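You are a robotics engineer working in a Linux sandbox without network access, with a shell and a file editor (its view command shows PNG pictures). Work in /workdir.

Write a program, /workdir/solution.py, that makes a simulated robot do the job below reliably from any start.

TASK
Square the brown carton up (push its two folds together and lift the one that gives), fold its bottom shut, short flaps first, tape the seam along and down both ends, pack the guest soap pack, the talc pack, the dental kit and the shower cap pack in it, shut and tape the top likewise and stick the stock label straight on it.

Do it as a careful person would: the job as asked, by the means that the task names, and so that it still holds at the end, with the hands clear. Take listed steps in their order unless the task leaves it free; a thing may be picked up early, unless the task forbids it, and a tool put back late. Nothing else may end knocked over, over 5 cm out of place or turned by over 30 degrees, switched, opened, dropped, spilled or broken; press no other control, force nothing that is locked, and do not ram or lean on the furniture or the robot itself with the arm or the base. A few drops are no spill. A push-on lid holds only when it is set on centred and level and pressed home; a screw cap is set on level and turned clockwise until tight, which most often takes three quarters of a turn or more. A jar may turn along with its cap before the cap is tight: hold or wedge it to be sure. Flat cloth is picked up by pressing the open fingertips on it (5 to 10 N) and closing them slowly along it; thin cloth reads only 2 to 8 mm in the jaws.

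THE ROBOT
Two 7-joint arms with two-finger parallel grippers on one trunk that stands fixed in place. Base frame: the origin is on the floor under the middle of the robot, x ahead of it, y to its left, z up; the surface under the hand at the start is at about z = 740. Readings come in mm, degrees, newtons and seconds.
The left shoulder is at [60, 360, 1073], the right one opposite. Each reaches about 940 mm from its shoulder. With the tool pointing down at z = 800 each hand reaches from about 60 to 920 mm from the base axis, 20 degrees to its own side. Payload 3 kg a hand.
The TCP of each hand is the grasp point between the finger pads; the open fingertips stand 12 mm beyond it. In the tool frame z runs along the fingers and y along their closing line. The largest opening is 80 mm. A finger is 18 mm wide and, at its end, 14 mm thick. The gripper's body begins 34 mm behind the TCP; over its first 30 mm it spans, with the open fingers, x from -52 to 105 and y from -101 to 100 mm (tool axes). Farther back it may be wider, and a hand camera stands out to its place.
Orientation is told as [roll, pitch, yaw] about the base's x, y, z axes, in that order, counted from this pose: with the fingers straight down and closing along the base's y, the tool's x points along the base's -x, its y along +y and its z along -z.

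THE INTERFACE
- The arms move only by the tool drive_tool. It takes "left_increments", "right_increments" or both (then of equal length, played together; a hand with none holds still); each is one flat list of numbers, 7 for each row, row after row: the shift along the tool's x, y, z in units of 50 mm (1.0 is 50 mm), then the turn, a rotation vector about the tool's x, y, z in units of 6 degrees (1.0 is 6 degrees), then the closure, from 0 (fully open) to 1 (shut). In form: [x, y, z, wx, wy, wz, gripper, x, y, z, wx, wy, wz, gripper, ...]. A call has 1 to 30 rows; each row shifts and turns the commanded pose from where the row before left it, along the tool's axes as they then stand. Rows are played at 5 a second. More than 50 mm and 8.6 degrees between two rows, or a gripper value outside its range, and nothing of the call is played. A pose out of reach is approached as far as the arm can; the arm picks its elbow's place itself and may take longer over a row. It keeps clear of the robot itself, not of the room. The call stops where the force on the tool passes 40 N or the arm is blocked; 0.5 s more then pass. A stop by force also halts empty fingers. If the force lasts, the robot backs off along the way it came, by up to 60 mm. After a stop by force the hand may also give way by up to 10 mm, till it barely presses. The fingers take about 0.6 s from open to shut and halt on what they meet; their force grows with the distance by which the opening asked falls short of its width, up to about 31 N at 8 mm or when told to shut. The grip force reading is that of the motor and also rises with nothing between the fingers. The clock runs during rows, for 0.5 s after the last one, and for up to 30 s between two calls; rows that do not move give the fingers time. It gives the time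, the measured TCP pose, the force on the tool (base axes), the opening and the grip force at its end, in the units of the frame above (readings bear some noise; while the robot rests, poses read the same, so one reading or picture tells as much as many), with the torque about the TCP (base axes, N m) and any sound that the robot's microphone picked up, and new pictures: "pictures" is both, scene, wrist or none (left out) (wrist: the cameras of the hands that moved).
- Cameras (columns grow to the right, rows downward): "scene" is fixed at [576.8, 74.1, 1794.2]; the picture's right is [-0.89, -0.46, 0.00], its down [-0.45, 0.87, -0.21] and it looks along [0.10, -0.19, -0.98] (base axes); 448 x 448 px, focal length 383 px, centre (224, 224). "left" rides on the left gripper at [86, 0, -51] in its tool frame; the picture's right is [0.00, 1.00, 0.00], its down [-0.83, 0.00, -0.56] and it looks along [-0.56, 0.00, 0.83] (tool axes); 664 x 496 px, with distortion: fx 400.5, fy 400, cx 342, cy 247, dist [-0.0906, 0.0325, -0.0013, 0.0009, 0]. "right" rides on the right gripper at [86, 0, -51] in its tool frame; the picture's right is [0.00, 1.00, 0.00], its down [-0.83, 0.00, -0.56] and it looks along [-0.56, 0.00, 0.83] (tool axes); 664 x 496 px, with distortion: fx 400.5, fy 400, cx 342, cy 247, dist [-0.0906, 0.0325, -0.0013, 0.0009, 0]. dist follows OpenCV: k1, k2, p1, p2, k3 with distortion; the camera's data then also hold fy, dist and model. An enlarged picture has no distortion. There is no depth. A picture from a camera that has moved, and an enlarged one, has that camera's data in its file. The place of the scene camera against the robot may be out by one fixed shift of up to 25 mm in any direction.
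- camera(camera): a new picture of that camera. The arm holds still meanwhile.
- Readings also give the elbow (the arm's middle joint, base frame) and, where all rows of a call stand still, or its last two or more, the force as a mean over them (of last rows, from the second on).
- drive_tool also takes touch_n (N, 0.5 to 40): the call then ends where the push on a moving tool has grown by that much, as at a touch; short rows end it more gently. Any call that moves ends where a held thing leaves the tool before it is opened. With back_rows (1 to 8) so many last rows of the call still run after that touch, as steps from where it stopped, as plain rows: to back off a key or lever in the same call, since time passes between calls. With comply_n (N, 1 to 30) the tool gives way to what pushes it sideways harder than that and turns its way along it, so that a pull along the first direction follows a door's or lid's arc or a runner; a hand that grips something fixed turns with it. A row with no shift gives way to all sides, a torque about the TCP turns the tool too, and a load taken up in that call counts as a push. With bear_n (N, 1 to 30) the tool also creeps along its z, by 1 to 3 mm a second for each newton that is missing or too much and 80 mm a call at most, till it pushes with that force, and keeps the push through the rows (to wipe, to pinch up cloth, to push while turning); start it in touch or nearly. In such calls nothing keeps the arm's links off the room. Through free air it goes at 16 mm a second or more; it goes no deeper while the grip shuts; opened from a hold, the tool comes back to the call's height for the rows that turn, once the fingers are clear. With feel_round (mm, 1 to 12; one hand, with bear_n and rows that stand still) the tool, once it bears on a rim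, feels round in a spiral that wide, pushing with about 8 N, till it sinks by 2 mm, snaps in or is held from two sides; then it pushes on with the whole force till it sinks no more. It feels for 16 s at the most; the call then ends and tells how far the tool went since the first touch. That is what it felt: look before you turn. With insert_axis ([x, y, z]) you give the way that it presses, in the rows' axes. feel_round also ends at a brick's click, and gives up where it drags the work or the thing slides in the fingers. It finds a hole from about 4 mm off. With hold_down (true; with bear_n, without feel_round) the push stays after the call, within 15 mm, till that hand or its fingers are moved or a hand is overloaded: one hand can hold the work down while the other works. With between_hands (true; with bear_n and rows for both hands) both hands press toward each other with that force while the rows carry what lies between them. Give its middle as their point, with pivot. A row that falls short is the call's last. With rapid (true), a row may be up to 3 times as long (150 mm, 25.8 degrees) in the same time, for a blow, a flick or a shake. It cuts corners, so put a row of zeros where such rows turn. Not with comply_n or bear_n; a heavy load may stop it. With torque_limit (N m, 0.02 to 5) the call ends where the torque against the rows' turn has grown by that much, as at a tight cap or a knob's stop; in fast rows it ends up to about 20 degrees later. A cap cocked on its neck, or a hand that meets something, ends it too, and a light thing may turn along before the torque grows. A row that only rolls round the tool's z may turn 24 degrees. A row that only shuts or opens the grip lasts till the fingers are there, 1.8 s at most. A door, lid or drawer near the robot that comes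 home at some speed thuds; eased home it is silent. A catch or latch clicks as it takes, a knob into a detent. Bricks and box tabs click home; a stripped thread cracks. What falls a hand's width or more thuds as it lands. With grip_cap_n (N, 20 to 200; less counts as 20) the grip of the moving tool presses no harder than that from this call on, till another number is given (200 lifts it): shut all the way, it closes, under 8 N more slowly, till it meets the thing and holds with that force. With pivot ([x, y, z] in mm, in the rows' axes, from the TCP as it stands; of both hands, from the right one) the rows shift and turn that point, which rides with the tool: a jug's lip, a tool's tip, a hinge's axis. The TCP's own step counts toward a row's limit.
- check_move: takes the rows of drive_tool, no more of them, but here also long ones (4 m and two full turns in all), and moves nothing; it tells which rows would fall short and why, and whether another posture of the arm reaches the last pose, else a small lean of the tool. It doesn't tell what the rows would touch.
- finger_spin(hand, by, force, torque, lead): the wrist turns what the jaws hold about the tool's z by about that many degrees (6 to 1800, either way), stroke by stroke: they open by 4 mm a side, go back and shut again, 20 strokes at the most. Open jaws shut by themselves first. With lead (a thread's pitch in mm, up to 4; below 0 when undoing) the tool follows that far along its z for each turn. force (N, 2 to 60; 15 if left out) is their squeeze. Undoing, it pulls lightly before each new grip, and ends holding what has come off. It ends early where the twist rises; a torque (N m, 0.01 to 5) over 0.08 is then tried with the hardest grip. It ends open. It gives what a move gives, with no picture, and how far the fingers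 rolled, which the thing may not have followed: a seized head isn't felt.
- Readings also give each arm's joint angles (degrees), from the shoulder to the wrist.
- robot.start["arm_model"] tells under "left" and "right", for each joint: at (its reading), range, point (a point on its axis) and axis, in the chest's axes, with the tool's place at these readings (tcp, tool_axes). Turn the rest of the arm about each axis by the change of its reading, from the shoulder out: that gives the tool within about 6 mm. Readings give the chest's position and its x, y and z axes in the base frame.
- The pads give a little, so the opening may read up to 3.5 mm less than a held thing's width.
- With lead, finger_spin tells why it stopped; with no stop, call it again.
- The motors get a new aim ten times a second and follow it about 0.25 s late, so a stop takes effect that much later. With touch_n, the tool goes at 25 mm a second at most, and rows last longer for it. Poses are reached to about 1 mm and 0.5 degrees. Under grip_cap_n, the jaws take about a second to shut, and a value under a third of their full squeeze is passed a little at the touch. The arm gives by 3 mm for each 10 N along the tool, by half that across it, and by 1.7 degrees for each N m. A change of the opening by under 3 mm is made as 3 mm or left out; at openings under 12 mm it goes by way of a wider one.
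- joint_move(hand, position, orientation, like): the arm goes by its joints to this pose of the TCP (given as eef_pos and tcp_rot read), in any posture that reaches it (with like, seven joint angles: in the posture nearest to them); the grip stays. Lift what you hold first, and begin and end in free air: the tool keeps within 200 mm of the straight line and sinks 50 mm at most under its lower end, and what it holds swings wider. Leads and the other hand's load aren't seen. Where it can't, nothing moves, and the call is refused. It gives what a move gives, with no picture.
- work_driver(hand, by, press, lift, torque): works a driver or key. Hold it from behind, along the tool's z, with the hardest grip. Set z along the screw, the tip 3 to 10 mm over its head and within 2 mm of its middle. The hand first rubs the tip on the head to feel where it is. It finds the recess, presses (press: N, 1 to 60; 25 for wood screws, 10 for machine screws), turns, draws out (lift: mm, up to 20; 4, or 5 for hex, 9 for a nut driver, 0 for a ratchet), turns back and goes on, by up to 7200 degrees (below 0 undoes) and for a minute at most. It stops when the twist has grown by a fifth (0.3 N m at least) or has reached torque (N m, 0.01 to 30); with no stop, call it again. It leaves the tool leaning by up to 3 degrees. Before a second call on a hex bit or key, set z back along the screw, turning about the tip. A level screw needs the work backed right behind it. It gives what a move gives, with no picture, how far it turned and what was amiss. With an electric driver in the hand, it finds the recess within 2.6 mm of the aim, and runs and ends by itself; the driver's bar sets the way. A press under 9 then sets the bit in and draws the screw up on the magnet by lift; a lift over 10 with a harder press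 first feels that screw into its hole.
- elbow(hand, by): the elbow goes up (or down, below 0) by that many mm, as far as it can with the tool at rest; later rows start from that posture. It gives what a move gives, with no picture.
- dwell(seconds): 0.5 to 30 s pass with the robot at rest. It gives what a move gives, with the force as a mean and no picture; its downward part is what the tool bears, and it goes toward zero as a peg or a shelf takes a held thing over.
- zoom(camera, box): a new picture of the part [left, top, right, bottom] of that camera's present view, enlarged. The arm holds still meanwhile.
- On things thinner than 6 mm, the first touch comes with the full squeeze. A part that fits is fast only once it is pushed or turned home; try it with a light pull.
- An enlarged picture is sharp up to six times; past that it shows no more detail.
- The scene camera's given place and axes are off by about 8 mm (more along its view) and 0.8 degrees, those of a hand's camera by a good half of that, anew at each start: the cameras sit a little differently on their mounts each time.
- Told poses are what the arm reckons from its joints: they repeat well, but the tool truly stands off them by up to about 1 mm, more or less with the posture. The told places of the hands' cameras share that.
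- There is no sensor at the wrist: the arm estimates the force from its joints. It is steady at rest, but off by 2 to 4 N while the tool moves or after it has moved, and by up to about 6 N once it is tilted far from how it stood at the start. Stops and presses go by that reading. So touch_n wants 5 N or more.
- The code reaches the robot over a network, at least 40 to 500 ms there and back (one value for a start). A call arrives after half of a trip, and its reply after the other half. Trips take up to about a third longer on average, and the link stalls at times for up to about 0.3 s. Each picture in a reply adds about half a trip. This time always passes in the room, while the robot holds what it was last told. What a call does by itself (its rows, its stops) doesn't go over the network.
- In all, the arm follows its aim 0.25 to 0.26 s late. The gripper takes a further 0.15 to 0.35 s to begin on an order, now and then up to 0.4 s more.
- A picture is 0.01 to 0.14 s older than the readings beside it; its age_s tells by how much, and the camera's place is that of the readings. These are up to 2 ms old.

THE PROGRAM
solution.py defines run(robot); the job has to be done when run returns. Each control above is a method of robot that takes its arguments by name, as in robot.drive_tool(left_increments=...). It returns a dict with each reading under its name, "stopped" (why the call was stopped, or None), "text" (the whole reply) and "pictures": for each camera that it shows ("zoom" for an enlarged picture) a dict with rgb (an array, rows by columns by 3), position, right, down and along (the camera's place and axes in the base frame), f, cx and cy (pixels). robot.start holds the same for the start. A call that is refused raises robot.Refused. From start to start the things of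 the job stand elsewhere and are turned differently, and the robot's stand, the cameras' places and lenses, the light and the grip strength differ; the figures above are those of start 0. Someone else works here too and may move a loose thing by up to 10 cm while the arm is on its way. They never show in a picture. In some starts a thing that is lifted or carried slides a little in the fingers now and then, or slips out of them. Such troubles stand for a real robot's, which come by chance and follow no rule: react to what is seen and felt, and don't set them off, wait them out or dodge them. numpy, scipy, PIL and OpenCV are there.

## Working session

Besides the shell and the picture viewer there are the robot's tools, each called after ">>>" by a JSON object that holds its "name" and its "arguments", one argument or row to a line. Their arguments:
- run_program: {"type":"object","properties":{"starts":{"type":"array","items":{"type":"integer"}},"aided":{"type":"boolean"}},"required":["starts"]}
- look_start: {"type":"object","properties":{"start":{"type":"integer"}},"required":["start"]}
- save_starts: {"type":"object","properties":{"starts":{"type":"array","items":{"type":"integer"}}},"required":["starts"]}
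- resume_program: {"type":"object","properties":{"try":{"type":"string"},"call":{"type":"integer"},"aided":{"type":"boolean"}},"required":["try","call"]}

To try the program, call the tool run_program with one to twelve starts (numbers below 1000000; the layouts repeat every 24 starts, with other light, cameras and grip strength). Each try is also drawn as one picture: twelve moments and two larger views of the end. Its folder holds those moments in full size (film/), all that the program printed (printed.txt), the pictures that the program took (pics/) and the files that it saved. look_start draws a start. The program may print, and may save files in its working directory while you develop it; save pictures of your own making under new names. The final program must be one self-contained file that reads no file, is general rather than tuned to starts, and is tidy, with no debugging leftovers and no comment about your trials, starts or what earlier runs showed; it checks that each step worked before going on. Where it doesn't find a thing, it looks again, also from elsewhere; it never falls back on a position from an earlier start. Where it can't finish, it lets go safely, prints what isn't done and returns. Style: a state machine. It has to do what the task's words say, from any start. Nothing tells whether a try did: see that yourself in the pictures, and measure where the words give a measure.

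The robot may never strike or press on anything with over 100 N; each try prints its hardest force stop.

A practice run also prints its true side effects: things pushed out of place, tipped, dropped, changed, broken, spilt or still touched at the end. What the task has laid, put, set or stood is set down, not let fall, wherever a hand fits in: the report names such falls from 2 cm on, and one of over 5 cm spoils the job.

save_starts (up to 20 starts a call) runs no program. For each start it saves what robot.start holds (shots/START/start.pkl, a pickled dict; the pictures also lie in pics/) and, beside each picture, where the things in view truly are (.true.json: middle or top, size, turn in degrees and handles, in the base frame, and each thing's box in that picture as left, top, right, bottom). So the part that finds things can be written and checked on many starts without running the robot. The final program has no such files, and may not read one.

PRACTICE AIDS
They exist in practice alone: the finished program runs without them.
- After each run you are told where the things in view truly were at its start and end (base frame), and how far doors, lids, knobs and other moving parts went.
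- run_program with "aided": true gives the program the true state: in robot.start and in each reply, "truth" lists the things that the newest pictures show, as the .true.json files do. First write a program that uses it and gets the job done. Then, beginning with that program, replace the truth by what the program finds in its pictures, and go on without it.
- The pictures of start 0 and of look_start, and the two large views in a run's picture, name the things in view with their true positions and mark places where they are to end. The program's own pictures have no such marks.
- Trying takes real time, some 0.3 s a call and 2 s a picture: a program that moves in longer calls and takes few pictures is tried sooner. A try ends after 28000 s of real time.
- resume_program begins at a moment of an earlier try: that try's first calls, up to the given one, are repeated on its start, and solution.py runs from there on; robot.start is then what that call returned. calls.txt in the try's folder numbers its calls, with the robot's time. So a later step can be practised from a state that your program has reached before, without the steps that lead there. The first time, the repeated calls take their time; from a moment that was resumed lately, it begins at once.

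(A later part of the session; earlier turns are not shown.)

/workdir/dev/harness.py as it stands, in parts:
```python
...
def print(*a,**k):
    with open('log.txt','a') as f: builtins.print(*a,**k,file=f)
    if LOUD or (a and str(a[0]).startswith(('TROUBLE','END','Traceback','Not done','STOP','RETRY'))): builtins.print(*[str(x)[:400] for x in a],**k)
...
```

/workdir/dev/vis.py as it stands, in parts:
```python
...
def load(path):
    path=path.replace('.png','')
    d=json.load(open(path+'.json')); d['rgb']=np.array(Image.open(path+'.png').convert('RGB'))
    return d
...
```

```bash
cd /workdir/dev; cat > rd.py <<'E'
# usage: rd.py RUN a b [hands] : readings of calls a..b
import pickle,sys,glob,numpy as np
np.set_printoptions(precision=1,suppress=True,linewidth=200)
run=sorted(glob.glob(f'/workdir/runs/{sys.argv[1]}'))[-1]
st,log=pickle.load(open(run+'/log.pkl','rb'))
a,b=int(sys.argv[2]),int(sys.argv[3]); hands=sys.argv[4] if len(sys.argv)>4 else 'lr'
for n,s,k,kw,r in log:
    if a<=n<=b:
        t=f"{n} {s[:6]} {k[:5]} t={r['time_s']:.0f}"
        for h in ('left','right'):
            if h[0] in hands:
                F=np.array(r.get(h+'_mean force',r[h+'_contact_force']),float)
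                t+=f" {h[0].upper()}{np.round(r[h+'_eef_pos']).astype(int)} F{F} o{r[h+'_opening']:.1f}"
                if 'j' in hands: t+=f" j{np.round(r[h+'_joint angles']).astype(int)} e{np.round(r[h+'_elbow']).astype(int)}"
                if 't' in hands: t+=f" T{np.round(r[h+'_torque'],2).tolist()}"
        extra=[l for l in r['text'].split('\n') if not l.startswith(('time_s','left_','right_','chest','left joints','right joints','stops so far','hardest press','heard'))]
        print(t,r.get('heard',''),' / '.join(extra)[:110] if k!='camera' else '')
E
python3 rd.py 074_start4 121 150 rj; echo; python3 rd.py 074_start13 133 164 rj; echo; python3 rd.py 074_start16 136 148 rj
```

```text
121 take_g drive t=326 R[ 561 -601 1021] F[-1.3 -2.4 -3.9] o21.8 j[-64   6  39 121  -5  55 -25] e[ 149 -423 1381]  
122 tape drive t=332 R[ 694 -179 1048] F[-5.9 -3.6 -5.6] o21.8 j[-36  49  45  89  55  86  58] e[ 318 -473 1238]  
123 tape drive t=334 R[ 686 -183 1045] F[-6.  -4.6 -6.2] o21.8 j[-36  47  44  91  55  86  58] e[ 313 -476 1244]  
124 tape drive t=336 R[ 673 -187 1045] F[-1.4 -2.4 -5. ] o21.8 j[-39  45  45  95  56  85  54] e[ 303 -479 1256] rip 
125 tape drive t=339 R[ 673 -188 1072] F[ 1.1 -1.3 -7.8] o21.8 j[-40  43  47  95  56  86  57] e[ 295 -480 1265] rip 
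126 tape drive t=344 R[ 632 -197 1116] F[-3.6 -3.1 -7.4] o21.8 j[-48  33  51 104  60  89  48] e[ 253 -476 1310]  
127 tape drive t=346 R[ 632 -197 1113] F[-3.5 -4.2 -7.2] o21.8 j[-48  33  51 104  60  89  48] e[ 254 -476 1309]  
128 tape drive t=348 R[ 632 -197 1108] F[-4.  -2.9 -6.7] o21.8 j[-47  34  51 104  60  88  47] e[ 256 -478 1307]  
129 tape drive t=349 R[ 632 -197 1104] F[-5.1 -3.6 -3.9] o21.8 j[-47  34  51 104  60  88  47] e[ 257 -478 1305]  
130 tape drive t=351 R[ 632 -197 1104] F[-5.7 -3.8  6.6] o21.8 j[-47  34  51 104  60  88  47] e[ 257 -478 1305] rip 
131 tape drive t=354 R[ 562 -215 1104] F[-3.8 -2.5  8.1] o21.8 j[-57  22  54 119  64  93  40] e[ 205 -463 1347] rip, rip 
132 tape drive t=359 R[ 562 -215 1104] F[-6.5 -2.8  7.8] o21.8 j[-57  22  54 119  64  93  40] e[ 205 -462 1347]  
133 tape drive t=360 R[ 562 -215 1104] F[-6.  -3.1  8. ] o21.8 j[-57  22  54 119  64  93  40] e[ 205 -462 1347]  
134 tape drive t=362 R[ 562 -215 1104] F[-6.  -3.1  8. ] o21.8 j[-57  22  54 119  64  93  40] e[ 205 -462 1347]  
135 tape drive t=364 R[ 562 -215 1104] F[-6.  -3.1  7.9] o21.8 j[-57  22  54 119  64  93  40] e[ 205 -462 1347]  
136 tape drive t=365 R[ 562 -215 1104] F[-6.  -3.2  7.8] o21.8 j[-57  22  54 119  64  93  40] e[ 205 -462 1347]  
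137 tape drive t=366 R[ 562 -215 1104] F[-5.8 -3.2  7.6] o21.8 j[-57  22  54 119  64  93  40] e[ 205 -462 1347]  
138 tape drive t=368 R[ 562 -215 1104] F[-5.8 -3.2  7.5] o21.8 j[-57  22  54 119  64  93  40] e[ 205 -462 1347]  
139 tape drive t=369 R[ 562 -215 1104] F[-5.8 -3.2  7.3] o21.8 j[-57  22  54 119  64  93  40] e[ 205 -462 1347]  
140 tape drive t=376 R[ 360 -267 1088] F[-4.5 -1.3  0.1] o21.8 j[-70 -17  47 150  64 123  -6] e[ 103 -303 1392] rip, rip, rip, rip 
141 tape drive t=382 R[ 276 -289 1022] F[-0.5 -3.8 -2.1] o26.3 j[-71 -15  42 162  52 118 -40] e[ 105 -319 1394] snap the right upper arm leant on something, up to 11 N
142 tape drive t=383 R[ 278 -289 1022] F[-2.4 -2.9 -3.3] o26.3 j[-71 -15  42 162  52 117 -40] e[ 105 -319 1394]  the right upper arm leant on something, up to 5 N
143 tape drive t=385 R[ 281 -288 1021] F[-3.8 -3.2 -4.7] o26.3 j[-71 -15  42 161  52 117 -40] e[ 106 -322 1394]  
144 tape drive t=387 R[ 284 -287 1021] F[-4.  -4.  -6.2] o26.3 j[-71 -14  43 161  53 116 -40] e[ 107 -324 1394]  
145 tape drive t=388 R[ 287 -287 1021] F[-3.2 -3.6 -6.7] o26.3 j[-71 -14  43 160  53 116 -40] e[ 107 -326 1394]  
146 tape drive t=390 R[ 290 -286 1021] F[-4.8 -2.4 -6.8] o26.3 j[-71 -13  43 160  53 116 -39] e[ 108 -328 1394]  
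147 tape drive t=391 R[ 293 -285 1021] F[-5.1 -2.5 -6.8] o26.3 j[-70 -13  43 160  54 116 -39] e[ 109 -330 1394]  
148 tape drive t=393 R[ 294 -285 1022] F[-5.2 -3.1 -6.5] o26.3 j[-70 -13  43 160  54 116 -39] e[ 109 -330 1394]  
149 tape drive t=394 R[ 296 -284 1021] F[-4.6 -4.2 -6.1] o26.3 j[-70 -12  43 160  54 115 -39] e[ 110 -332 1394]  
150 tape drive t=396 R[ 297 -283 1022] F[-4.7 -4.9 -7. ] o26.3 j[-70 -12  43 159  54 115 -38] e[ 110 -332 1395]  

133 take_g drive t=303 R[ 662 -608 1021] F[ 0.1 -1.3 -5.4] o22.0 j[-42  22  22  98  -9  62 -37] e[ 222 -462 1338]  
134 tape drive t=309 R[ 774 -145 1046] F[-1.7 -0.7 -5.1] o22.0 j[-22  54  36  75  63  80  61] e[ 350 -428 1207]  
135 tape drive t=310 R[ 766 -146 1045] F[-1.2 -0.4 -4.6] o22.0 j[-24  52  36  78  64  79  60] e[ 344 -431 1217]  
136 tape drive t=312 R[ 752 -149 1046] F[ 2.3  0.1 -5.8] o22.3 j[-25  49  37  83  66  78  57] e[ 336 -436 1231] rip 
137 tape drive t=315 R[ 752 -148 1073] F[ 2.  -0.4 -3.3] o22.3 j[-26  47  37  83  66  79  59] e[ 329 -435 1242]  
138 tape drive t=320 R[ 710 -152 1116] F[-3.3 -0.2 -6.6] o22.0 j[-31  36  40  94  70  80  49] e[ 290 -438 1291]  
139 tape drive t=321 R[ 710 -152 1113] F[-2.7  0.4 -5.4] o22.0 j[-31  36  40  94  70  80  49] e[ 291 -438 1291]  
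140 tape drive t=322 R[ 710 -152 1109] F[-0.6 -1.  -4.6] o22.0 j[-31  37  40  94  70  80  49] e[ 292 -439 1289]  
141 tape drive t=324 R[ 710 -152 1105] F[-2.3 -0.2 -2. ] o22.0 j[-31  37  40  94  69  79  48] e[ 293 -439 1288] snap, rip 
142 tape drive t=325 R[ 710 -151 1105] F[-3.2 -0.8  7.1] o22.0 j[-31  37  40  94  69  79  49] e[ 294 -439 1287]  
143 tape drive t=328 R[ 637 -158 1105] F[-1.1 -0.9  6.9] o22.0 j[-40  25  44 111  74  82  42] e[ 242 -436 1333] rip, rip 
144 tape drive t=333 R[ 637 -157 1105] F[-0.3 -0.7  8.1] o22.0 j[-40  25  44 111  74  82  42] e[ 242 -436 1333]  
145 tape drive t=334 R[ 637 -157 1105] F[-0.3 -1.1  8.1] o22.0 j[-40  25  44 111  74  82  42] e[ 242 -435 1334]  
146 tape drive t=335 R[ 637 -157 1105] F[-0.3 -1.1  8.1] o22.0 j[-40  25  44 111  74  82  42] e[ 242 -435 1334]  
147 tape drive t=336 R[ 637 -157 1105] F[-0.3 -1.1  8.1] o22.0 j[-40  25  44 111  74  82  42] e[ 242 -435 1334]  
148 tape drive t=337 R[ 637 -157 1105] F[-0.2 -1.   7.9] o22.0 j[-40  25  44 111  74  82  42] e[ 242 -435 1334]  
149 tape drive t=338 R[ 637 -157 1105] F[-0.2 -1.   7.8] o22.0 j[-40  25  44 111  74  82  42] e[ 242 -435 1334]  
150 tape drive t=340 R[ 637 -157 1105] F[-0.1 -1.   7.7] o22.0 j[-40  25  44 111  74  82  42] e[ 242 -435 1334]  
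151 tape drive t=341 R[ 637 -157 1105] F[-0.1 -1.   7.5] o22.0 j[-40  25  44 111  74  82  42] e[ 242 -435 1334]  
152 tape drive t=347 R[ 430 -177 1088] F[-0.9 -1.7  2.5] o22.0 j[-49 -14  43 150  86 105   3] e[  90 -309 1394] rip, rip, rip, rip 
153 tape drive t=352 R[ 343 -185 1022] F[-2.8  1.  -5.2] o22.0 j[-48 -17  41 164  82 106 -31] e[  79 -301 1394]  
154 tape drive t=354 R[ 344 -186 1022] F[-3.6  0.1 -5. ] o22.0 j[-48 -16  41 164  82 106 -30] e[  81 -302 1394]  
155 tape drive t=355 R[ 348 -185 1022] F[-2.1 -0.8 -5.1] o22.0 j[-48 -16  41 163  82 105 -30] e[  83 -305 1394]  
156 tape drive t=356 R[ 353 -184 1022] F[-5.8 -1.5 -3.6] o22.0 j[-48 -15  41 163  82 105 -30] e[  88 -309 1394]  
157 tape drive t=358 R[ 355 -184 1022] F[-7.2 -0.8 -3.4] o22.0 j[-48 -14  41 162  83 104 -30] e[  88 -310 1394] rip 
158 tape drive t=359 R[ 357 -183 1021] F[-7.2 -0.2 -3.9] o22.0 j[-48 -14  42 162  83 104 -29] e[  90 -312 1395]  
159 tape drive t=360 R[ 358 -184 1022] F[-7.4 -2.  -4.4] o22.0 j[-48 -14  42 162  83 104 -29] e[  91 -313 1395]  
160 tape drive t=361 R[ 359 -183 1022] F[-7.9 -1.7 -5.1] o22.3 j[-48 -14  42 162  83 104 -29] e[  92 -314 1395]  
161 tape drive t=362 R[ 360 -183 1022] F[-6.9 -1.1 -4.9] o22.3 j[-48 -13  42 162  83 104 -29] e[  93 -314 1395]  
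162 tape drive t=364 R[ 362 -183 1021] F[-6.7 -0.9 -4.8] o22.3 j[-48 -13  42 161  82 103 -29] e[  95 -317 1395]  
163 tape drive t=365 R[ 364 -183 1022] F[-7.6 -1.4 -4.4] o22.6 j[-48 -13  42 161  83 103 -29] e[  95 -317 1395]  
164 tape drive t=366 R[ 364 -183 1022] F[-7.2 -1.4 -4.9] o22.6 j[-48 -12  42 161  83 103 -29] e[  95 -317 1395]  

136 tape drive t=340 R[ 538 -172 1105] F[ 3.5 -0.5  8.3] o22.0 j[-37  16  36 119  68 100  37] e[ 209 -411 1359]  
137 tape drive t=341 R[ 538 -172 1105] F[ 3.5 -0.5  8.2] o22.0 j[-37  16  36 119  68 100  37] e[ 210 -411 1359]  
138 tape drive t=342 R[ 538 -172 1105] F[ 3.5 -0.4  8.1] o22.0 j[-37  16  36 119  68 100  37] e[ 210 -411 1359]  
139 tape drive t=349 R[ 343 -244 1089] F[ 3.8 -0.4  0.6] o22.0 j[-47 -15  29 152  62 119  -4] e[  81 -324 1397] rip, rip, rip, rip 
140 tape drive t=354 R[ 261 -274 1023] F[ 6.2 -0.3 -1.9] o27.4 j[-48 -14  22 163  49 114 -37] e[  82 -339 1398] snap the right upper arm leant on something, up to 9 N
141 tape drive t=356 R[ 262 -274 1023] F[ 5.4 -0.8 -3.7] o27.4 j[-47 -14  22 163  49 114 -38] e[  83 -340 1398]  the right upper arm leant on something, up to 4 N
142 tape drive t=357 R[ 266 -272 1022] F[ 4.6  0.3 -5.5] o27.0 j[-47 -13  22 162  50 114 -38] e[  85 -341 1398]  
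143 tape drive t=359 R[ 269 -271 1022] F[ 4.9 -0.4 -5.1] o26.2 j[-47 -13  22 162  50 113 -38] e[  87 -343 1398]  
144 tape drive t=360 R[ 273 -269 1022] F[ 3.6 -0.2 -5.7] o25.5 j[-46 -12  22 162  51 113 -37] e[  88 -344 1398]  
145 tape drive t=362 R[ 276 -269 1022] F[ 3.6 -1.1 -4.8] o25.1 j[-46 -12  22 161  51 113 -37] e[  90 -345 1398]  
146 tape drive t=363 R[ 278 -268 1022] F[ 2.9 -0.4 -4.6] o24.7 j[-46 -12  23 161  51 113 -37] e[  91 -346 1398]  
147 tape drive t=364 R[ 281 -267 1022] F[ 2.8 -0.1 -5.9] o24.7 j[-46 -11  23 161  52 112 -37] e[  92 -347 1398]  
148 tape drive t=365 R[ 282 -266 1022] F[ 2.2 -0.8 -4.7] o24.7 j[-46 -11  23 161  52 112 -37] e[  93 -347 1398]  
```

```bash
cd /workdir/dev; python3 rd.py 074_start13 143 164 l; echo; grep -n "tape\|gun" ../runs/074_start8/log.txt | cut -c1-150; python3 - <<'E'
import pickle,numpy as np
st,log=pickle.load(open('/workdir/runs/074_start8/log.pkl','rb'))
print([ (n) for n,s,k,kw,r in log if s=='tape'])
E
ls ../runs/074_start13/film
```

```text
143 tape drive t=328 L[ 516 -170  934] F[ 0.8  1.4 12.5] o36.8 rip, rip 
144 tape drive t=333 L[ 620 -100  945] F[1.2 0.2 1.1] o80.0  
145 tape drive t=334 L[ 619 -100  940] F[ 2.5  0.5 -0.4] o80.0  
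146 tape drive t=335 L[ 619 -100  937] F[ 0.6 -1.1  0.2] o80.0  
147 tape drive t=336 L[ 620 -100  935] F[ 3.1 -0.1  0.6] o80.0  
148 tape drive t=337 L[ 620 -100  934] F[ 2.5 -0.2  4.9] o80.0  
149 tape drive t=338 L[ 620 -100  934] F[ 2.2 -0.   7.2] o80.0  
150 tape drive t=340 L[ 620 -100  934] F[1.9 0.2 9.3] o80.0  
151 tape drive t=341 L[ 620 -100  934] F[ 1.6  0.3 11.3] o80.0  
152 tape drive t=347 L[ 620 -100  934] F[ 1.6 -0.2 12.1] o80.0 rip, rip, rip, rip 
153 tape drive t=352 L[ 620 -100  934] F[ 2.3 -0.9 12.5] o80.0  
154 tape drive t=354 L[ 620 -100  934] F[ 2.3 -0.8 12.5] o80.0  
155 tape drive t=355 L[ 620 -100  934] F[ 2.3 -0.9 12.5] o80.0  
156 tape drive t=356 L[ 620 -100  934] F[ 3.  -1.3 12.3] o80.0  
157 tape drive t=358 L[ 621 -100  934] F[ 4.6 -2.1  9.6] o80.0 rip 
158 tape drive t=359 L[ 621 -100  934] F[ 5.1 -2.1  9.4] o80.0  
159 tape drive t=360 L[ 622 -100  934] F[ 6.4 -1.1 10. ] o80.0  
160 tape drive t=361 L[ 622 -100  934] F[ 6.4 -1.  10. ] o80.0  
161 tape drive t=362 L[ 622 -100  934] F[ 6.4 -0.9 10.1] o80.0  
162 tape drive t=364 L[ 621 -100  934] F[ 5.8 -1.1  9.4] o80.0  
163 tape drive t=365 L[ 621 -100  934] F[ 5.7 -0.9  9.4] o80.0  
164 tape drive t=366 L[ 621 -100  934] F[ 5.7 -0.9  9.3] o80.0  

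8:[take_gun 139][tape 145][put_gun_back 178][flip 182]
28:[take_gun 321][tape 327][put_gun_back 359][take_label 363]  C [ 646. -167.] 0 s=0.56 e=[-0.2 -2. ] -0.6 W=89.1 B[. . 90 90] T[90 90 90 90] t90 tal=
[146, 147, 148, 149, 150, 151, 152, 153, 154, 155, 156, 157, 158, 159, 160, 161, 162, 163, 164, 165, 166, 167, 168, 169, 170, 171, 172, 173, 174, 175, 176, 177, 178, 328, 329, 330, 331, 332, 333, 334, 335, 336, 337, 338, 339, 340, 341, 342, 343, 344, 345, 346, 347, 348, 349, 350, 351, 352, 353, 354, 355, 356, 357, 358, 359]
00_0s.png
01_25s.png
02_50s.png
03_69s.png
04_90s.png
05_108s.png
06_139s.png
07_171s.png
08_231s.png
09_272s.png
10_337s.png
11_366s.png
```

View /workdir/runs/074_start13/film.png

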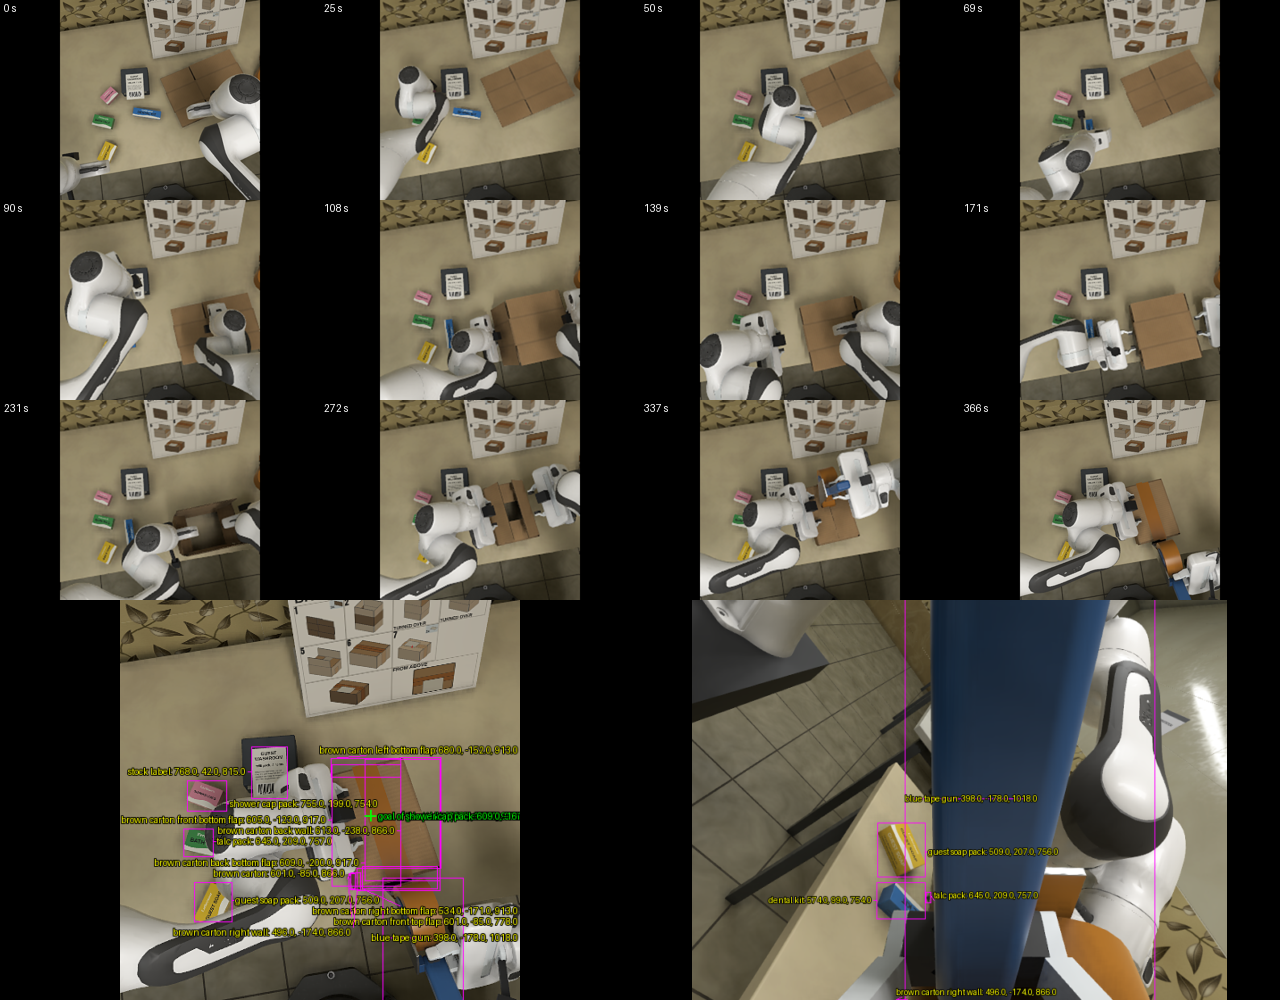

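```bash
cd /workdir/dev; python3 rd.py 074_start8 146 178 r | cut -c1-120; echo;  python3 rd.py 074_start8 328 359 r | cut -c1-120; python3 - <<'E'
import cv2,numpy as np
a=[cv2.imread(f'/workdir/runs/074_start13/film/{n}') for n in ('10_337s.png','11_366s.png')]
print(a[0].shape)
cv2.imwrite('m1.png',np.hstack([cv2.resize(i[120:380,200:448],None,fx=2.5,fy=2.5,interpolation=cv2.INTER_CUBIC) for i in a]))
E
```

```text
146 tape drive t=357 R[ 815 -174 1048] F[-1.7  1.  -5. ] o22.0  
147 tape drive t=359 R[ 806 -173 1045] F[ 0.5  0.7 -4.4] o22.0  
148 tape drive t=361 R[ 792 -174 1046] F[ 5.4  0.6 -5.6] o22.0 rip 
149 tape drive t=364 R[ 792 -174 1074] F[ 2.3  0.5 -7.4] o22.0 rip 
150 tape drive t=369 R[ 748 -173 1115] F[ 0.2  0.3 -5.3] o22.0  
151 tape drive t=370 R[ 749 -173 1114] F[-0.8 -0.5 -2.9] o22.0  
152 tape drive t=372 R[ 748 -173 1108] F[-2.4  1.1 -4.1] o22.0  
153 tape drive t=374 R[ 749 -173 1106] F[-1.2 -0.   3. ] o22.0 rip 
154 tape drive t=375 R[ 749 -173 1106] F[-2.1 -0.2  7.7] o22.0  
155 tape drive t=378 R[ 677 -173 1106] F[1.2 0.2 7.4] o22.0 rip, rip 
156 tape drive t=383 R[ 676 -173 1106] F[1.  0.1 7.2] o22.0  
157 tape drive t=384 R[ 676 -173 1106] F[ 0.9 -0.7  7.2] o22.0  
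158 tape drive t=386 R[ 676 -173 1106] F[ 0.9 -0.7  7.2] o22.0  
159 tape drive t=387 R[ 676 -173 1106] F[ 0.8 -0.7  7.2] o22.0  
160 tape drive t=389 R[ 676 -173 1106] F[ 0.8 -0.7  7. ] o22.0  
161 tape drive t=390 R[ 676 -173 1106] F[ 0.9 -0.7  6.9] o22.0  
162 tape drive t=392 R[ 676 -173 1106] F[ 0.9 -0.7  6.8] o22.0  
163 tape drive t=393 R[ 676 -173 1106] F[ 0.9 -0.7  6.7] o22.0  
164 tape drive t=394 R[ 676 -173 1106] F[ 0.9 -0.7  6.6] o22.0  
165 tape drive t=401 R[ 468 -174 1089] F[-0.2 -0.1  3. ] o22.0 rip, rip, rip, rip 
166 tape drive t=407 R[ 380 -175 1022] F[-1.6  0.  -3.5] o22.0  
167 tape drive t=408 R[ 382 -175 1022] F[-1.2 -0.5 -4. ] o22.0  
168 tape drive t=410 R[ 386 -175 1021] F[-3.3 -0.3 -5. ] o22.0  
169 tape drive t=411 R[ 388 -174 1021] F[-5.6 -0.1 -3.6] o22.0 rip 
170 tape drive t=412 R[ 389 -174 1022] F[-6.5 -0.5 -3.9] o22.0  
171 tape drive t=415 R[ 388 -174  996] F[-6.2  1.4 -1.9] o22.0 rip 
172 tape drive t=418 R[ 405 -174 1010] F[-5.8  1.3 -5.6] o22.0  
173 tape drive t=420 R[ 414 -174 1017] F[-6.8 -1.  -4.4] o22.0  
174 tape drive t=422 R[ 425 -174 1024] F[-7.1 -0.8 -7.4] o22.0  
175 tape drive t=424 R[ 435 -174 1030] F[-7.4 -0.9 -5.1] o22.0 snap 
176 tape drive t=426 R[ 414 -174 1030] F[-1.8  0.3 -3.8] o22.0  
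177 tape drive t=428 R[ 414 -174 1030] F[-2.2 -1.  -5.2] o22.0  
178 tape drive t=430 R[ 515 -334 1185] F[-3.   0.1 -6.1] o22.0  

328 tape drive t=783 R[ 821 -168  974] F[-2.4 -0.2 -4.6] o22.0  
329 tape drive t=785 R[ 811 -168  971] F[-0.7 -0.1 -4.9] o22.0  
330 tape drive t=788 R[ 798 -169  972] F[ 6.5 -0.1 -3.8] o22.0 rip 
331 tape drive t=790 R[ 797 -170  999] F[ 4.4 -0.7 -6.9] o22.0 rip, rip 
332 tape drive t=796 R[ 755 -169 1041] F[-0.4  0.4 -4.6] o22.0  
333 tape drive t=797 R[ 754 -169 1038] F[-1.6  0.4 -4.2] o22.0  
334 tape drive t=799 R[ 756 -169 1034] F[-2.5  0.4 -3.2] o22.0  
335 tape drive t=800 R[ 755 -169 1031] F[-2.4 -1.3  0.7] o22.0 rip 
336 tape drive t=802 R[ 755 -169 1031] F[-2.4 -1.6  7.5] o22.0  
337 tape drive t=805 R[ 683 -170 1031] F[1.8 0.2 7.3] o22.0 rip, rip 
338 tape drive t=810 R[ 682 -170 1031] F[-0.2  0.9  8.6] o22.0  
339 tape drive t=811 R[ 682 -170 1031] F[-1.1  0.3  9.4] o22.0  
340 tape drive t=813 R[ 682 -170 1031] F[-1.1  0.3  9.5] o22.0  
341 tape drive t=814 R[ 682 -170 1031] F[-1.1  0.3  9.5] o22.0  
342 tape drive t=816 R[ 682 -169 1031] F[-1.   0.3  9.4] o22.0  
343 tape drive t=817 R[ 682 -169 1031] F[-1.   0.3  9. ] o22.0  
344 tape drive t=819 R[ 682 -169 1031] F[-1.   0.4  9. ] o22.0  
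345 tape drive t=820 R[ 682 -169 1031] F[-1.   0.4  8.8] o22.0  
346 tape drive t=821 R[ 682 -169 1031] F[-1.   0.5  8.7] o22.0  
347 tape drive t=828 R[ 474 -172 1014] F[-0.9  0.4  4.2] o22.0 rip, rip, rip, rip 
348 tape drive t=834 R[ 386 -174  945] F[-2.9  0.7 -3.2] o22.0  
349 tape drive t=835 R[ 388 -174  946] F[-3.5  0.7 -4.7] o22.0  
350 tape drive t=837 R[ 392 -173  946] F[-3.4  0.8 -5.1] o22.0  
351 tape drive t=838 R[ 396 -174  945] F[-6.8 -0.1 -3.4] o22.0 rip 
352 tape drive t=840 R[ 396 -173  946] F[-9.4 -1.4 -3.7] o22.0  
353 tape drive t=842 R[ 396 -173  920] F[-6.3 -1.3 -2.7] o22.0 rip 
354 tape drive t=845 R[ 412 -173  934] F[-5.   0.5 -5.9] o22.0  
355 tape drive t=847 R[ 422 -173  941] F[-6.  -0.1 -6.8] o22.0  
356 tape drive t=849 R[ 433 -173  948] F[-7.   0.9 -7.3] o22.0 snap 
357 tape drive t=851 R[ 409 -173  948] F[-0.6  0.9 -4.7] o22.0  
358 tape drive t=853 R[ 409 -173  948] F[-2.8 -0.5 -4.8] o22.0  
359 tape drive t=856 R[ 520 -332 1109] F[-2.2 -0.1 -5.4] o22.0  
(400, 640, 3)
```

View /workdir/dev/m1.png

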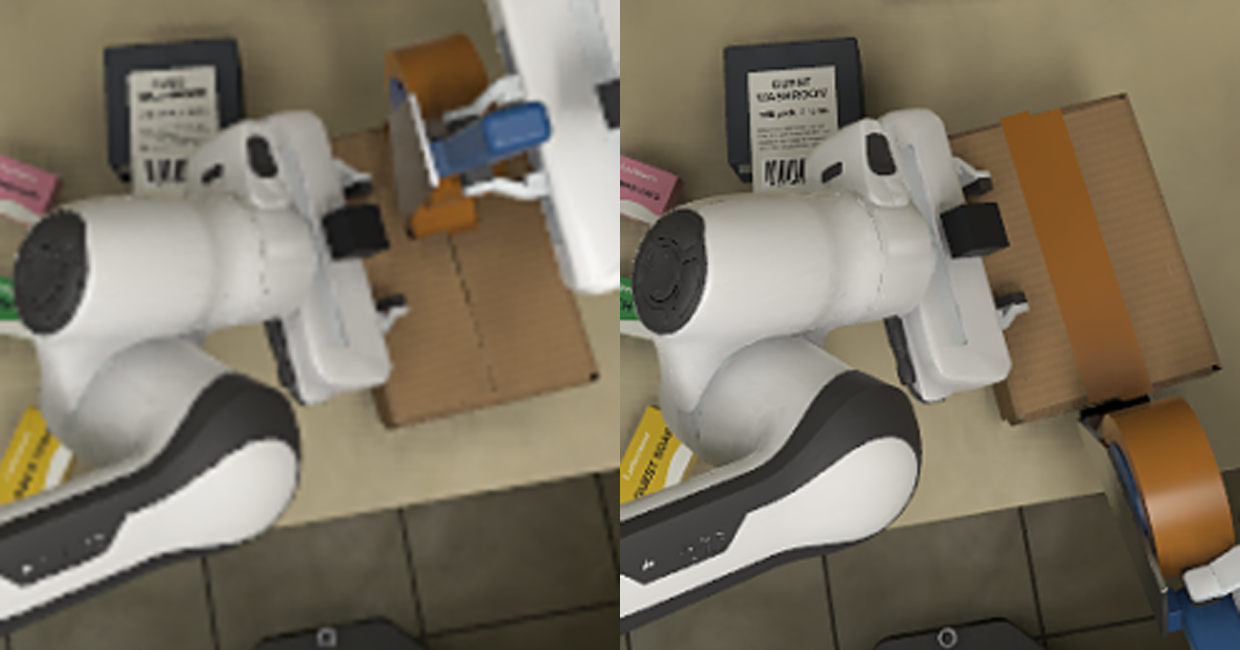

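```bash
cd /workdir/dev; sed -i 's/np.round(r\[h+.\_eef_pos.\]).astype(int)/np.round(r[h+"_eef_pos"],1)/' rd.py; sed -i "s/r\[h+\"_eef_pos\"\]/r[h+'_eef_pos']/" rd.py; python3 rd.py 074_start13 125 143 lr | cut -c1-150; echo; python3 rd.py 074_start8 138 150 lr | cut -c1-150; echo; python3 rd.py 074_start4 114 126 lr | cut -c1-150; tail -30 ../runs/074_start13/printed.txt | cut -c1-250
```

```text
125 fold_l drive t=289 L[ 516.2 -168.1  948.9] F[0.9 1.7 6.3] o43.8 R[ 634.1 -487.4 1055.5] F[ 1.7 -0.8 -0.3] o64.1  
126 fold_l drive t=290 L[ 516.2 -168.5  941.2] F[-0.6 -1.4  9.1] o37.4 R[ 634.1 -487.5 1055.6] F[ 1.6 -1.  -0.2] o64.1  
127 fold_l drive t=291 L[ 516.2 -168.8  933.8] F[-1.6  3.2 13. ] o36.2 R[ 634.  -487.4 1055.6] F[ 1.6 -0.9 -0.3] o64.1  
128 take_g drive t=294 L[ 516.3 -169.   933.8] F[-0.6  2.7 13.7] o36.2 R[ 664.6 -605.8  921.1] F[ 1.4 -1.4 -1.6] o80.0  

138 fold_l drive t=335 L[ 554.6 -172.7  943.6] F[-1.4  0.7  9.7] o37.2 R[ 644.5 -501.3 1056.5] F[ 0.  -0.8 -0.4] o63.8  
139 fold_l drive t=337 L[ 554.7 -172.5  933.7] F[ 0.  -0.7 10.1] o36.9 R[ 644.5 -501.3 1056.5] F[ 0.  -0.8 -0.6] o63.8  
140 take_g drive t=341 L[ 554.5 -172.5  933. ] F[ 1.  -0.8  8.9] o37.2 R[ 705.1 -659.7  920.4] F[-0.3 -1.4 -0.1] o80.2  

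114 fold_l drive t=310 L[ 443.6 -244.6  942.4] F[-0.8 -0.9 11. ] o37.2 R[ 611.7 -540.5 1056.8] F[-2.1 -1.5 -2.2] o64.1  
115 fold_l drive t=311 L[ 443.9 -244.5  933.7] F[-1.  -3.  11.5] o36.7 R[ 611.7 -540.5 1056.8] F[-1.9 -1.5 -2.2] o64.1  
116 take_g drive t=316 L[ 443.9 -244.3  933.3] F[-1.1 -2.6 10.4] o37.0 R[ 561.1 -602.2  920. ] F[-2.2  0.5 -0.5] o80.1  
TROUBLE there is nothing to press on ['g:1418', 'tape:1237', 'press:517']
END 164 365.9Traceback (most recent call last):
  File "/workdir/dev/rd.py", line 9, in <module>
    t=f"{n} {s[:6]} {k[:5]} t={r['time_s']:.0f}"
                               ~^^^^^^^^^^
KeyError: 'time_s'
Traceback (most recent call last):
  File "/workdir/dev/rd.py", line 9, in <module>
    t=f"{n} {s[:6]} {k[:5]} t={r['time_s']:.0f}"
                               ~^^^^^^^^^^
KeyError: 'time_s'
Traceback (most recent call last):
  File "/workdir/dev/rd.py", line 9, in <module>
    t=f"{n} {s[:6]} {k[:5]} t={r['time_s']:.0f}"
                               ~^^^^^^^^^^
KeyError: 'time_s'
```

```bash
cd /workdir/dev; sed -i 's/if a<=n<=b:/if a<=n<=b and "time_s" in r:/' rd.py;  python3 rd.py 074_start13 133 143 lr | cut -c1-150; echo; python3 rd.py 074_start8 145 155 lr | cut -c1-150; echo; python3 rd.py 074_start4 121 131 lr | cut -c1-150;  echo; python3 rd.py 074_start16 121 131 lr | cut -c1-150; echo;  python3 rd.py 074_start8 164 176 lr | cut -c1-150
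```

```text
133 take_g drive t=303 L[ 516.3 -169.2  933.8] F[ 0.1  1.2 13.8] o36.5 R[ 662.4 -607.5 1021. ] F[ 0.1 -1.3 -5.4] o22.0  
134 tape drive t=309 L[ 516.3 -169.6  933.6] F[-0.8  2.1 13.6] o36.5 R[ 774.2 -145.2 1046.2] F[-1.7 -0.7 -5.1] o22.0  
135 tape drive t=310 L[ 516.3 -169.6  933.6] F[-0.7  1.9 13.5] o36.5 R[ 766.  -146.3 1044.9] F[-1.2 -0.4 -4.6] o22.0  
136 tape drive t=312 L[ 516.1 -169.6  933.6] F[-1.3  2.1 13.6] o36.5 R[ 751.8 -148.6 1045.9] F[ 2.3  0.1 -5.8] o22.3 rip 
137 tape drive t=315 L[ 515.9 -169.6  933.6] F[-1.7  2.1 13.6] o36.8 R[ 752.1 -148.3 1073. ] F[ 2.  -0.4 -3.3] o22.3  
138 tape drive t=320 L[ 516.2 -169.6  933.6] F[ 0.3  1.6 12.8] o36.8 R[ 709.8 -151.6 1115.7] F[-3.3 -0.2 -6.6] o22.0  
139 tape drive t=321 L[ 516.2 -169.6  933.6] F[ 0.2  1.6 12.8] o36.8 R[ 709.7 -151.5 1113.3] F[-2.7  0.4 -5.4] o22.0  
140 tape drive t=322 L[ 516.2 -169.6  933.6] F[ 0.3  1.6 12.8] o36.8 R[ 709.9 -151.6 1108.7] F[-0.6 -1.  -4.6] o22.0  
141 tape drive t=324 L[ 516.3 -169.6  933.6] F[ 0.5  1.4 12.7] o36.8 R[ 709.9 -151.7 1104.9] F[-2.3 -0.2 -2. ] o22.0 snap, rip 
142 tape drive t=325 L[ 516.3 -169.5  933.6] F[ 1.   1.3 12.5] o36.8 R[ 710.3 -151.3 1104.7] F[-3.2 -0.8  7.1] o22.0  
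143 tape drive t=328 L[ 516.2 -169.5  933.6] F[ 0.8  1.4 12.5] o36.8 R[ 637.  -157.5 1104.8] F[-1.1 -0.9  6.9] o22.0 rip, rip 

145 take_g drive t=350 L[ 554.5 -172.5  933. ] F[0.  0.3 9.9] o37.2 R[ 706.3 -659.4 1020.4] F[ 1.  -0.8 -4.2] o22.0  
146 tape drive t=357 L[ 554.5 -172.5  933. ] F[0.5 0.1 9.3] o37.2 R[ 815.2 -173.7 1047.9] F[-1.7  1.  -5. ] o22.0  
147 tape drive t=359 L[ 554.5 -172.5  933. ] F[ 0.3 -0.1  9.4] o37.2 R[ 805.5 -173.4 1045.3] F[ 0.5  0.7 -4.4] o22.0  
148 tape drive t=361 L[ 553.4 -172.6  932.9] F[-2.2  0.6 10. ] o37.2 R[ 791.5 -173.5 1046. ] F[ 5.4  0.6 -5.6] o22.0 rip 
149 tape drive t=364 L[ 553.  -172.8  933. ] F[-2.9  0.6 10. ] o37.2 R[ 791.6 -173.9 1073.7] F[ 2.3  0.5 -7.4] o22.0 rip 
150 tape drive t=369 L[ 554.4 -172.7  933. ] F[-0.1 -0.1  9.4] o37.6 R[ 748.5 -173.  1115.2] F[ 0.2  0.3 -5.3] o22.0  
151 tape drive t=370 L[ 554.4 -172.7  933. ] F[-0.1 -0.1  9.4] o37.6 R[ 748.7 -173.2 1113.5] F[-0.8 -0.5 -2.9] o22.0  
152 tape drive t=372 L[ 554.4 -172.7  933. ] F[-0.2 -0.1  9.4] o37.6 R[ 748.5 -173.  1108.4] F[-2.4  1.1 -4.1] o22.0  
153 tape drive t=374 L[ 554.5 -172.6  933. ] F[ 0.2 -0.4  9.2] o37.6 R[ 748.9 -172.7 1105.8] F[-1.2 -0.   3. ] o22.0 rip 
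154 tape drive t=375 L[ 554.5 -172.6  933. ] F[ 0.5 -0.6  9. ] o37.6 R[ 748.9 -172.7 1105.7] F[-2.1 -0.2  7.7] o22.0  
155 tape drive t=378 L[ 554.4 -172.5  932.9] F[ 0.3 -0.5  9.1] o37.6 R[ 676.6 -172.8 1105.9] F[1.2 0.2 7.4] o22.0 rip, rip 

121 take_g drive t=326 L[ 443.9 -244.2  933.3] F[-1.5 -2.  11.8] o37.0 R[ 561.  -600.6 1020.8] F[-1.3 -2.4 -3.9] o21.8  
122 tape drive t=332 L[ 443.9 -244.3  933.3] F[-0.8 -2.5 11. ] o37.2 R[ 694.5 -179.2 1047.5] F[-5.9 -3.6 -5.6] o21.8  
123 tape drive t=334 L[ 443.9 -244.3  933.3] F[-1.1 -2.5 11.1] o37.2 R[ 686.5 -183.1 1045. ] F[-6.  -4.6 -6.2] o21.8  
124 tape drive t=336 L[ 442.5 -244.8  933.6] F[-3. -2. 11.] o37.2 R[ 673.4 -186.7 1045.4] F[-1.4 -2.4 -5. ] o21.8 rip 
125 tape drive t=339 L[ 441.9 -245.2  933.4] F[-4.1 -2.7 11.1] o37.2 R[ 673.3 -187.5 1072.1] F[ 1.1 -1.3 -7.8] o21.8 rip 
126 tape drive t=344 L[ 443.5 -244.6  933.4] F[-1.3 -2.5  9.8] o37.2 R[ 631.7 -196.7 1115.8] F[-3.6 -3.1 -7.4] o21.8  
127 tape drive t=346 L[ 443.5 -244.6  933.4] F[-1.3 -2.6  9.7] o37.2 R[ 632.1 -196.9 1113.1] F[-3.5 -4.2 -7.2] o21.8  
128 tape drive t=348 L[ 443.5 -244.6  933.4] F[-1.3 -2.6  9.7] o37.2 R[ 631.9 -196.9 1108. ] F[-4.  -2.9 -6.7] o21.8  
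129 tape drive t=349 L[ 443.5 -244.6  933.4] F[-1.2 -2.8  9.6] o37.2 R[ 631.8 -196.9 1103.9] F[-5.1 -3.6 -3.9] o21.8  
130 tape drive t=351 L[ 443.5 -244.5  933.4] F[-0.8 -2.8  9.5] o37.2 R[ 632.2 -196.6 1103.7] F[-5.7 -3.8  6.6] o21.8 rip 
131 tape drive t=354 L[ 443.5 -244.4  933.4] F[-1.  -2.6  9.5] o37.2 R[ 561.8 -214.9 1103.7] F[-3.8 -2.5  8.1] o21.8 rip, rip 

121 take_g drive t=303 L[ 423.7 -213.7  933.1] F[-0.1 -0.1 11.8] o38.0 R[ 519.  -611.3 1020.7] F[ 0.7  0.5 -3.7] o22.0  
122 tape drive t=309 L[ 423.7 -213.8  933.1] F[ 0.2 -0.4 11.3] o38.0 R[ 668.2 -124.5 1046.3] F[ 4.  -0.7 -4.3] o22.0  
123 tape drive t=311 L[ 423.7 -213.8  933.1] F[ 0.1 -0.2 11.4] o38.0 R[ 659.1 -128.4 1045.5] F[ 3.2 -0.8 -5.1] o22.0  
124 tape drive t=313 L[ 422.1 -214.1  933.2] F[-2.2 -0.6 11.8] o38.0 R[ 646.9 -133.9 1045.9] F[ 9.3  2.2 -3.3] o22.0 rip 
125 tape drive t=316 L[ 421.4 -214.4  933.4] F[-3.5 -0.9 12.1] o38.0 R[ 646.8 -134.1 1072.8] F[ 8.7  1.6 -5.1] o22.0 rip 
126 tape drive t=321 L[ 423.5 -213.7  933.1] F[-0.4 -0.4 11.6] o38.4 R[ 606.7 -147.2 1115.5] F[ 2.4 -0.9 -5.4] o22.0  
127 tape drive t=322 L[ 423.5 -213.7  933.1] F[-0.4 -0.4 11.6] o38.4 R[ 607.  -147.4 1113.9] F[ 2.7 -0.3 -5.5] o22.0  
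128 tape drive t=324 L[ 423.5 -213.7  933.1] F[-0.4 -0.4 11.6] o38.4 R[ 606.5 -147.2 1108.8] F[ 2.9 -0.4 -5.2] o22.0  
129 tape drive t=325 L[ 423.5 -213.7  933.1] F[-0.1 -0.6 11.5] o38.4 R[ 606.5 -147.1 1105.2] F[ 2.4 -0.2 -0.2] o22.0 rip 
130 tape drive t=326 L[ 423.6 -213.7  933.1] F[ 0.3 -0.9 11.3] o38.4 R[ 607.  -147.2 1105.1] F[ 1.8 -0.7  7.6] o22.0  
131 tape drive t=330 L[ 423.5 -213.6  933. ] F[ 0.1 -0.6 11.4] o38.4 R[ 538.5 -172.3 1104.9] F[4.3 0.9 8.4] o22.0 rip, rip 

164 tape drive t=394 L[ 663.2 -113.7  933.2] F[-3.1  0.8 11.3] o79.8 R[ 676.  -172.6 1105.9] F[ 0.9 -0.7  6.6] o22.0  
165 tape drive t=401 L[ 663.2 -114.   933.2] F[-2.9  0.2 11.4] o79.8 R[ 468.5 -173.6 1089.3] F[-0.2 -0.1  3. ] o22.0 rip, rip, rip, rip 
166 tape drive t=407 L[ 663.3 -114.1  933.2] F[-3.2 -0.1 11.6] o79.8 R[ 380.2 -175.  1021.7] F[-1.6  0.  -3.5] o22.0  
167 tape drive t=408 L[ 663.3 -114.1  933.2] F[-3.  -0.1 11.6] o79.8 R[ 382.  -174.8 1021.9] F[-1.2 -0.5 -4. ] o22.0  
168 tape drive t=410 L[ 663.3 -114.1  933.2] F[-2.9 -0.2 11.5] o79.8 R[ 386.5 -174.8 1021.4] F[-3.3 -0.3 -5. ] o22.0  
169 tape drive t=411 L[ 664.  -114.2  933.5] F[-1.8 -0.6 11.1] o79.8 R[ 388.3 -174.3 1021.1] F[-5.6 -0.1 -3.6] o22.0 rip 
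170 tape drive t=412 L[ 664.4 -114.1  933.5] F[-1.  -0.7 11.1] o79.8 R[ 389.1 -174.3 1021.5] F[-6.5 -0.5 -3.9] o22.0  
171 tape drive t=415 L[ 664.4 -113.9  933.5] F[-1.1 -0.3 11.2] o79.8 R[ 388.5 -174.5  995.7] F[-6.2  1.4 -1.9] o22.0 rip 
172 tape drive t=418 L[ 664.6 -113.8  933.4] F[-0.8 -0.3 11.2] o79.8 R[ 405.  -174.3 1009.9] F[-5.8  1.3 -5.6] o22.0  
173 tape drive t=420 L[ 664.6 -113.8  933.4] F[-0.5 -0.3 11.1] o79.8 R[ 414.5 -173.9 1017.4] F[-6.8 -1.  -4.4] o22.0  
174 tape drive t=422 L[ 664.6 -113.7  933.4] F[-0.8 -0.  11.2] o79.8 R[ 425.1 -174.  1024.4] F[-7.1 -0.8 -7.4] o22.0  
175 tape drive t=424 L[ 664.7 -113.7  933.4] F[-0.3 -0.3 11.2] o79.8 R[ 435.2 -173.9 1030.3] F[-7.4 -0.9 -5.1] o22.0 snap 
176 tape drive t=426 L[ 664.7 -113.7  933.4] F[-0.6 -0.1 11.2] o79.8 R[ 413.8 -174.4 1029.9] F[-1.8  0.3 -3.8] o22.0  
```

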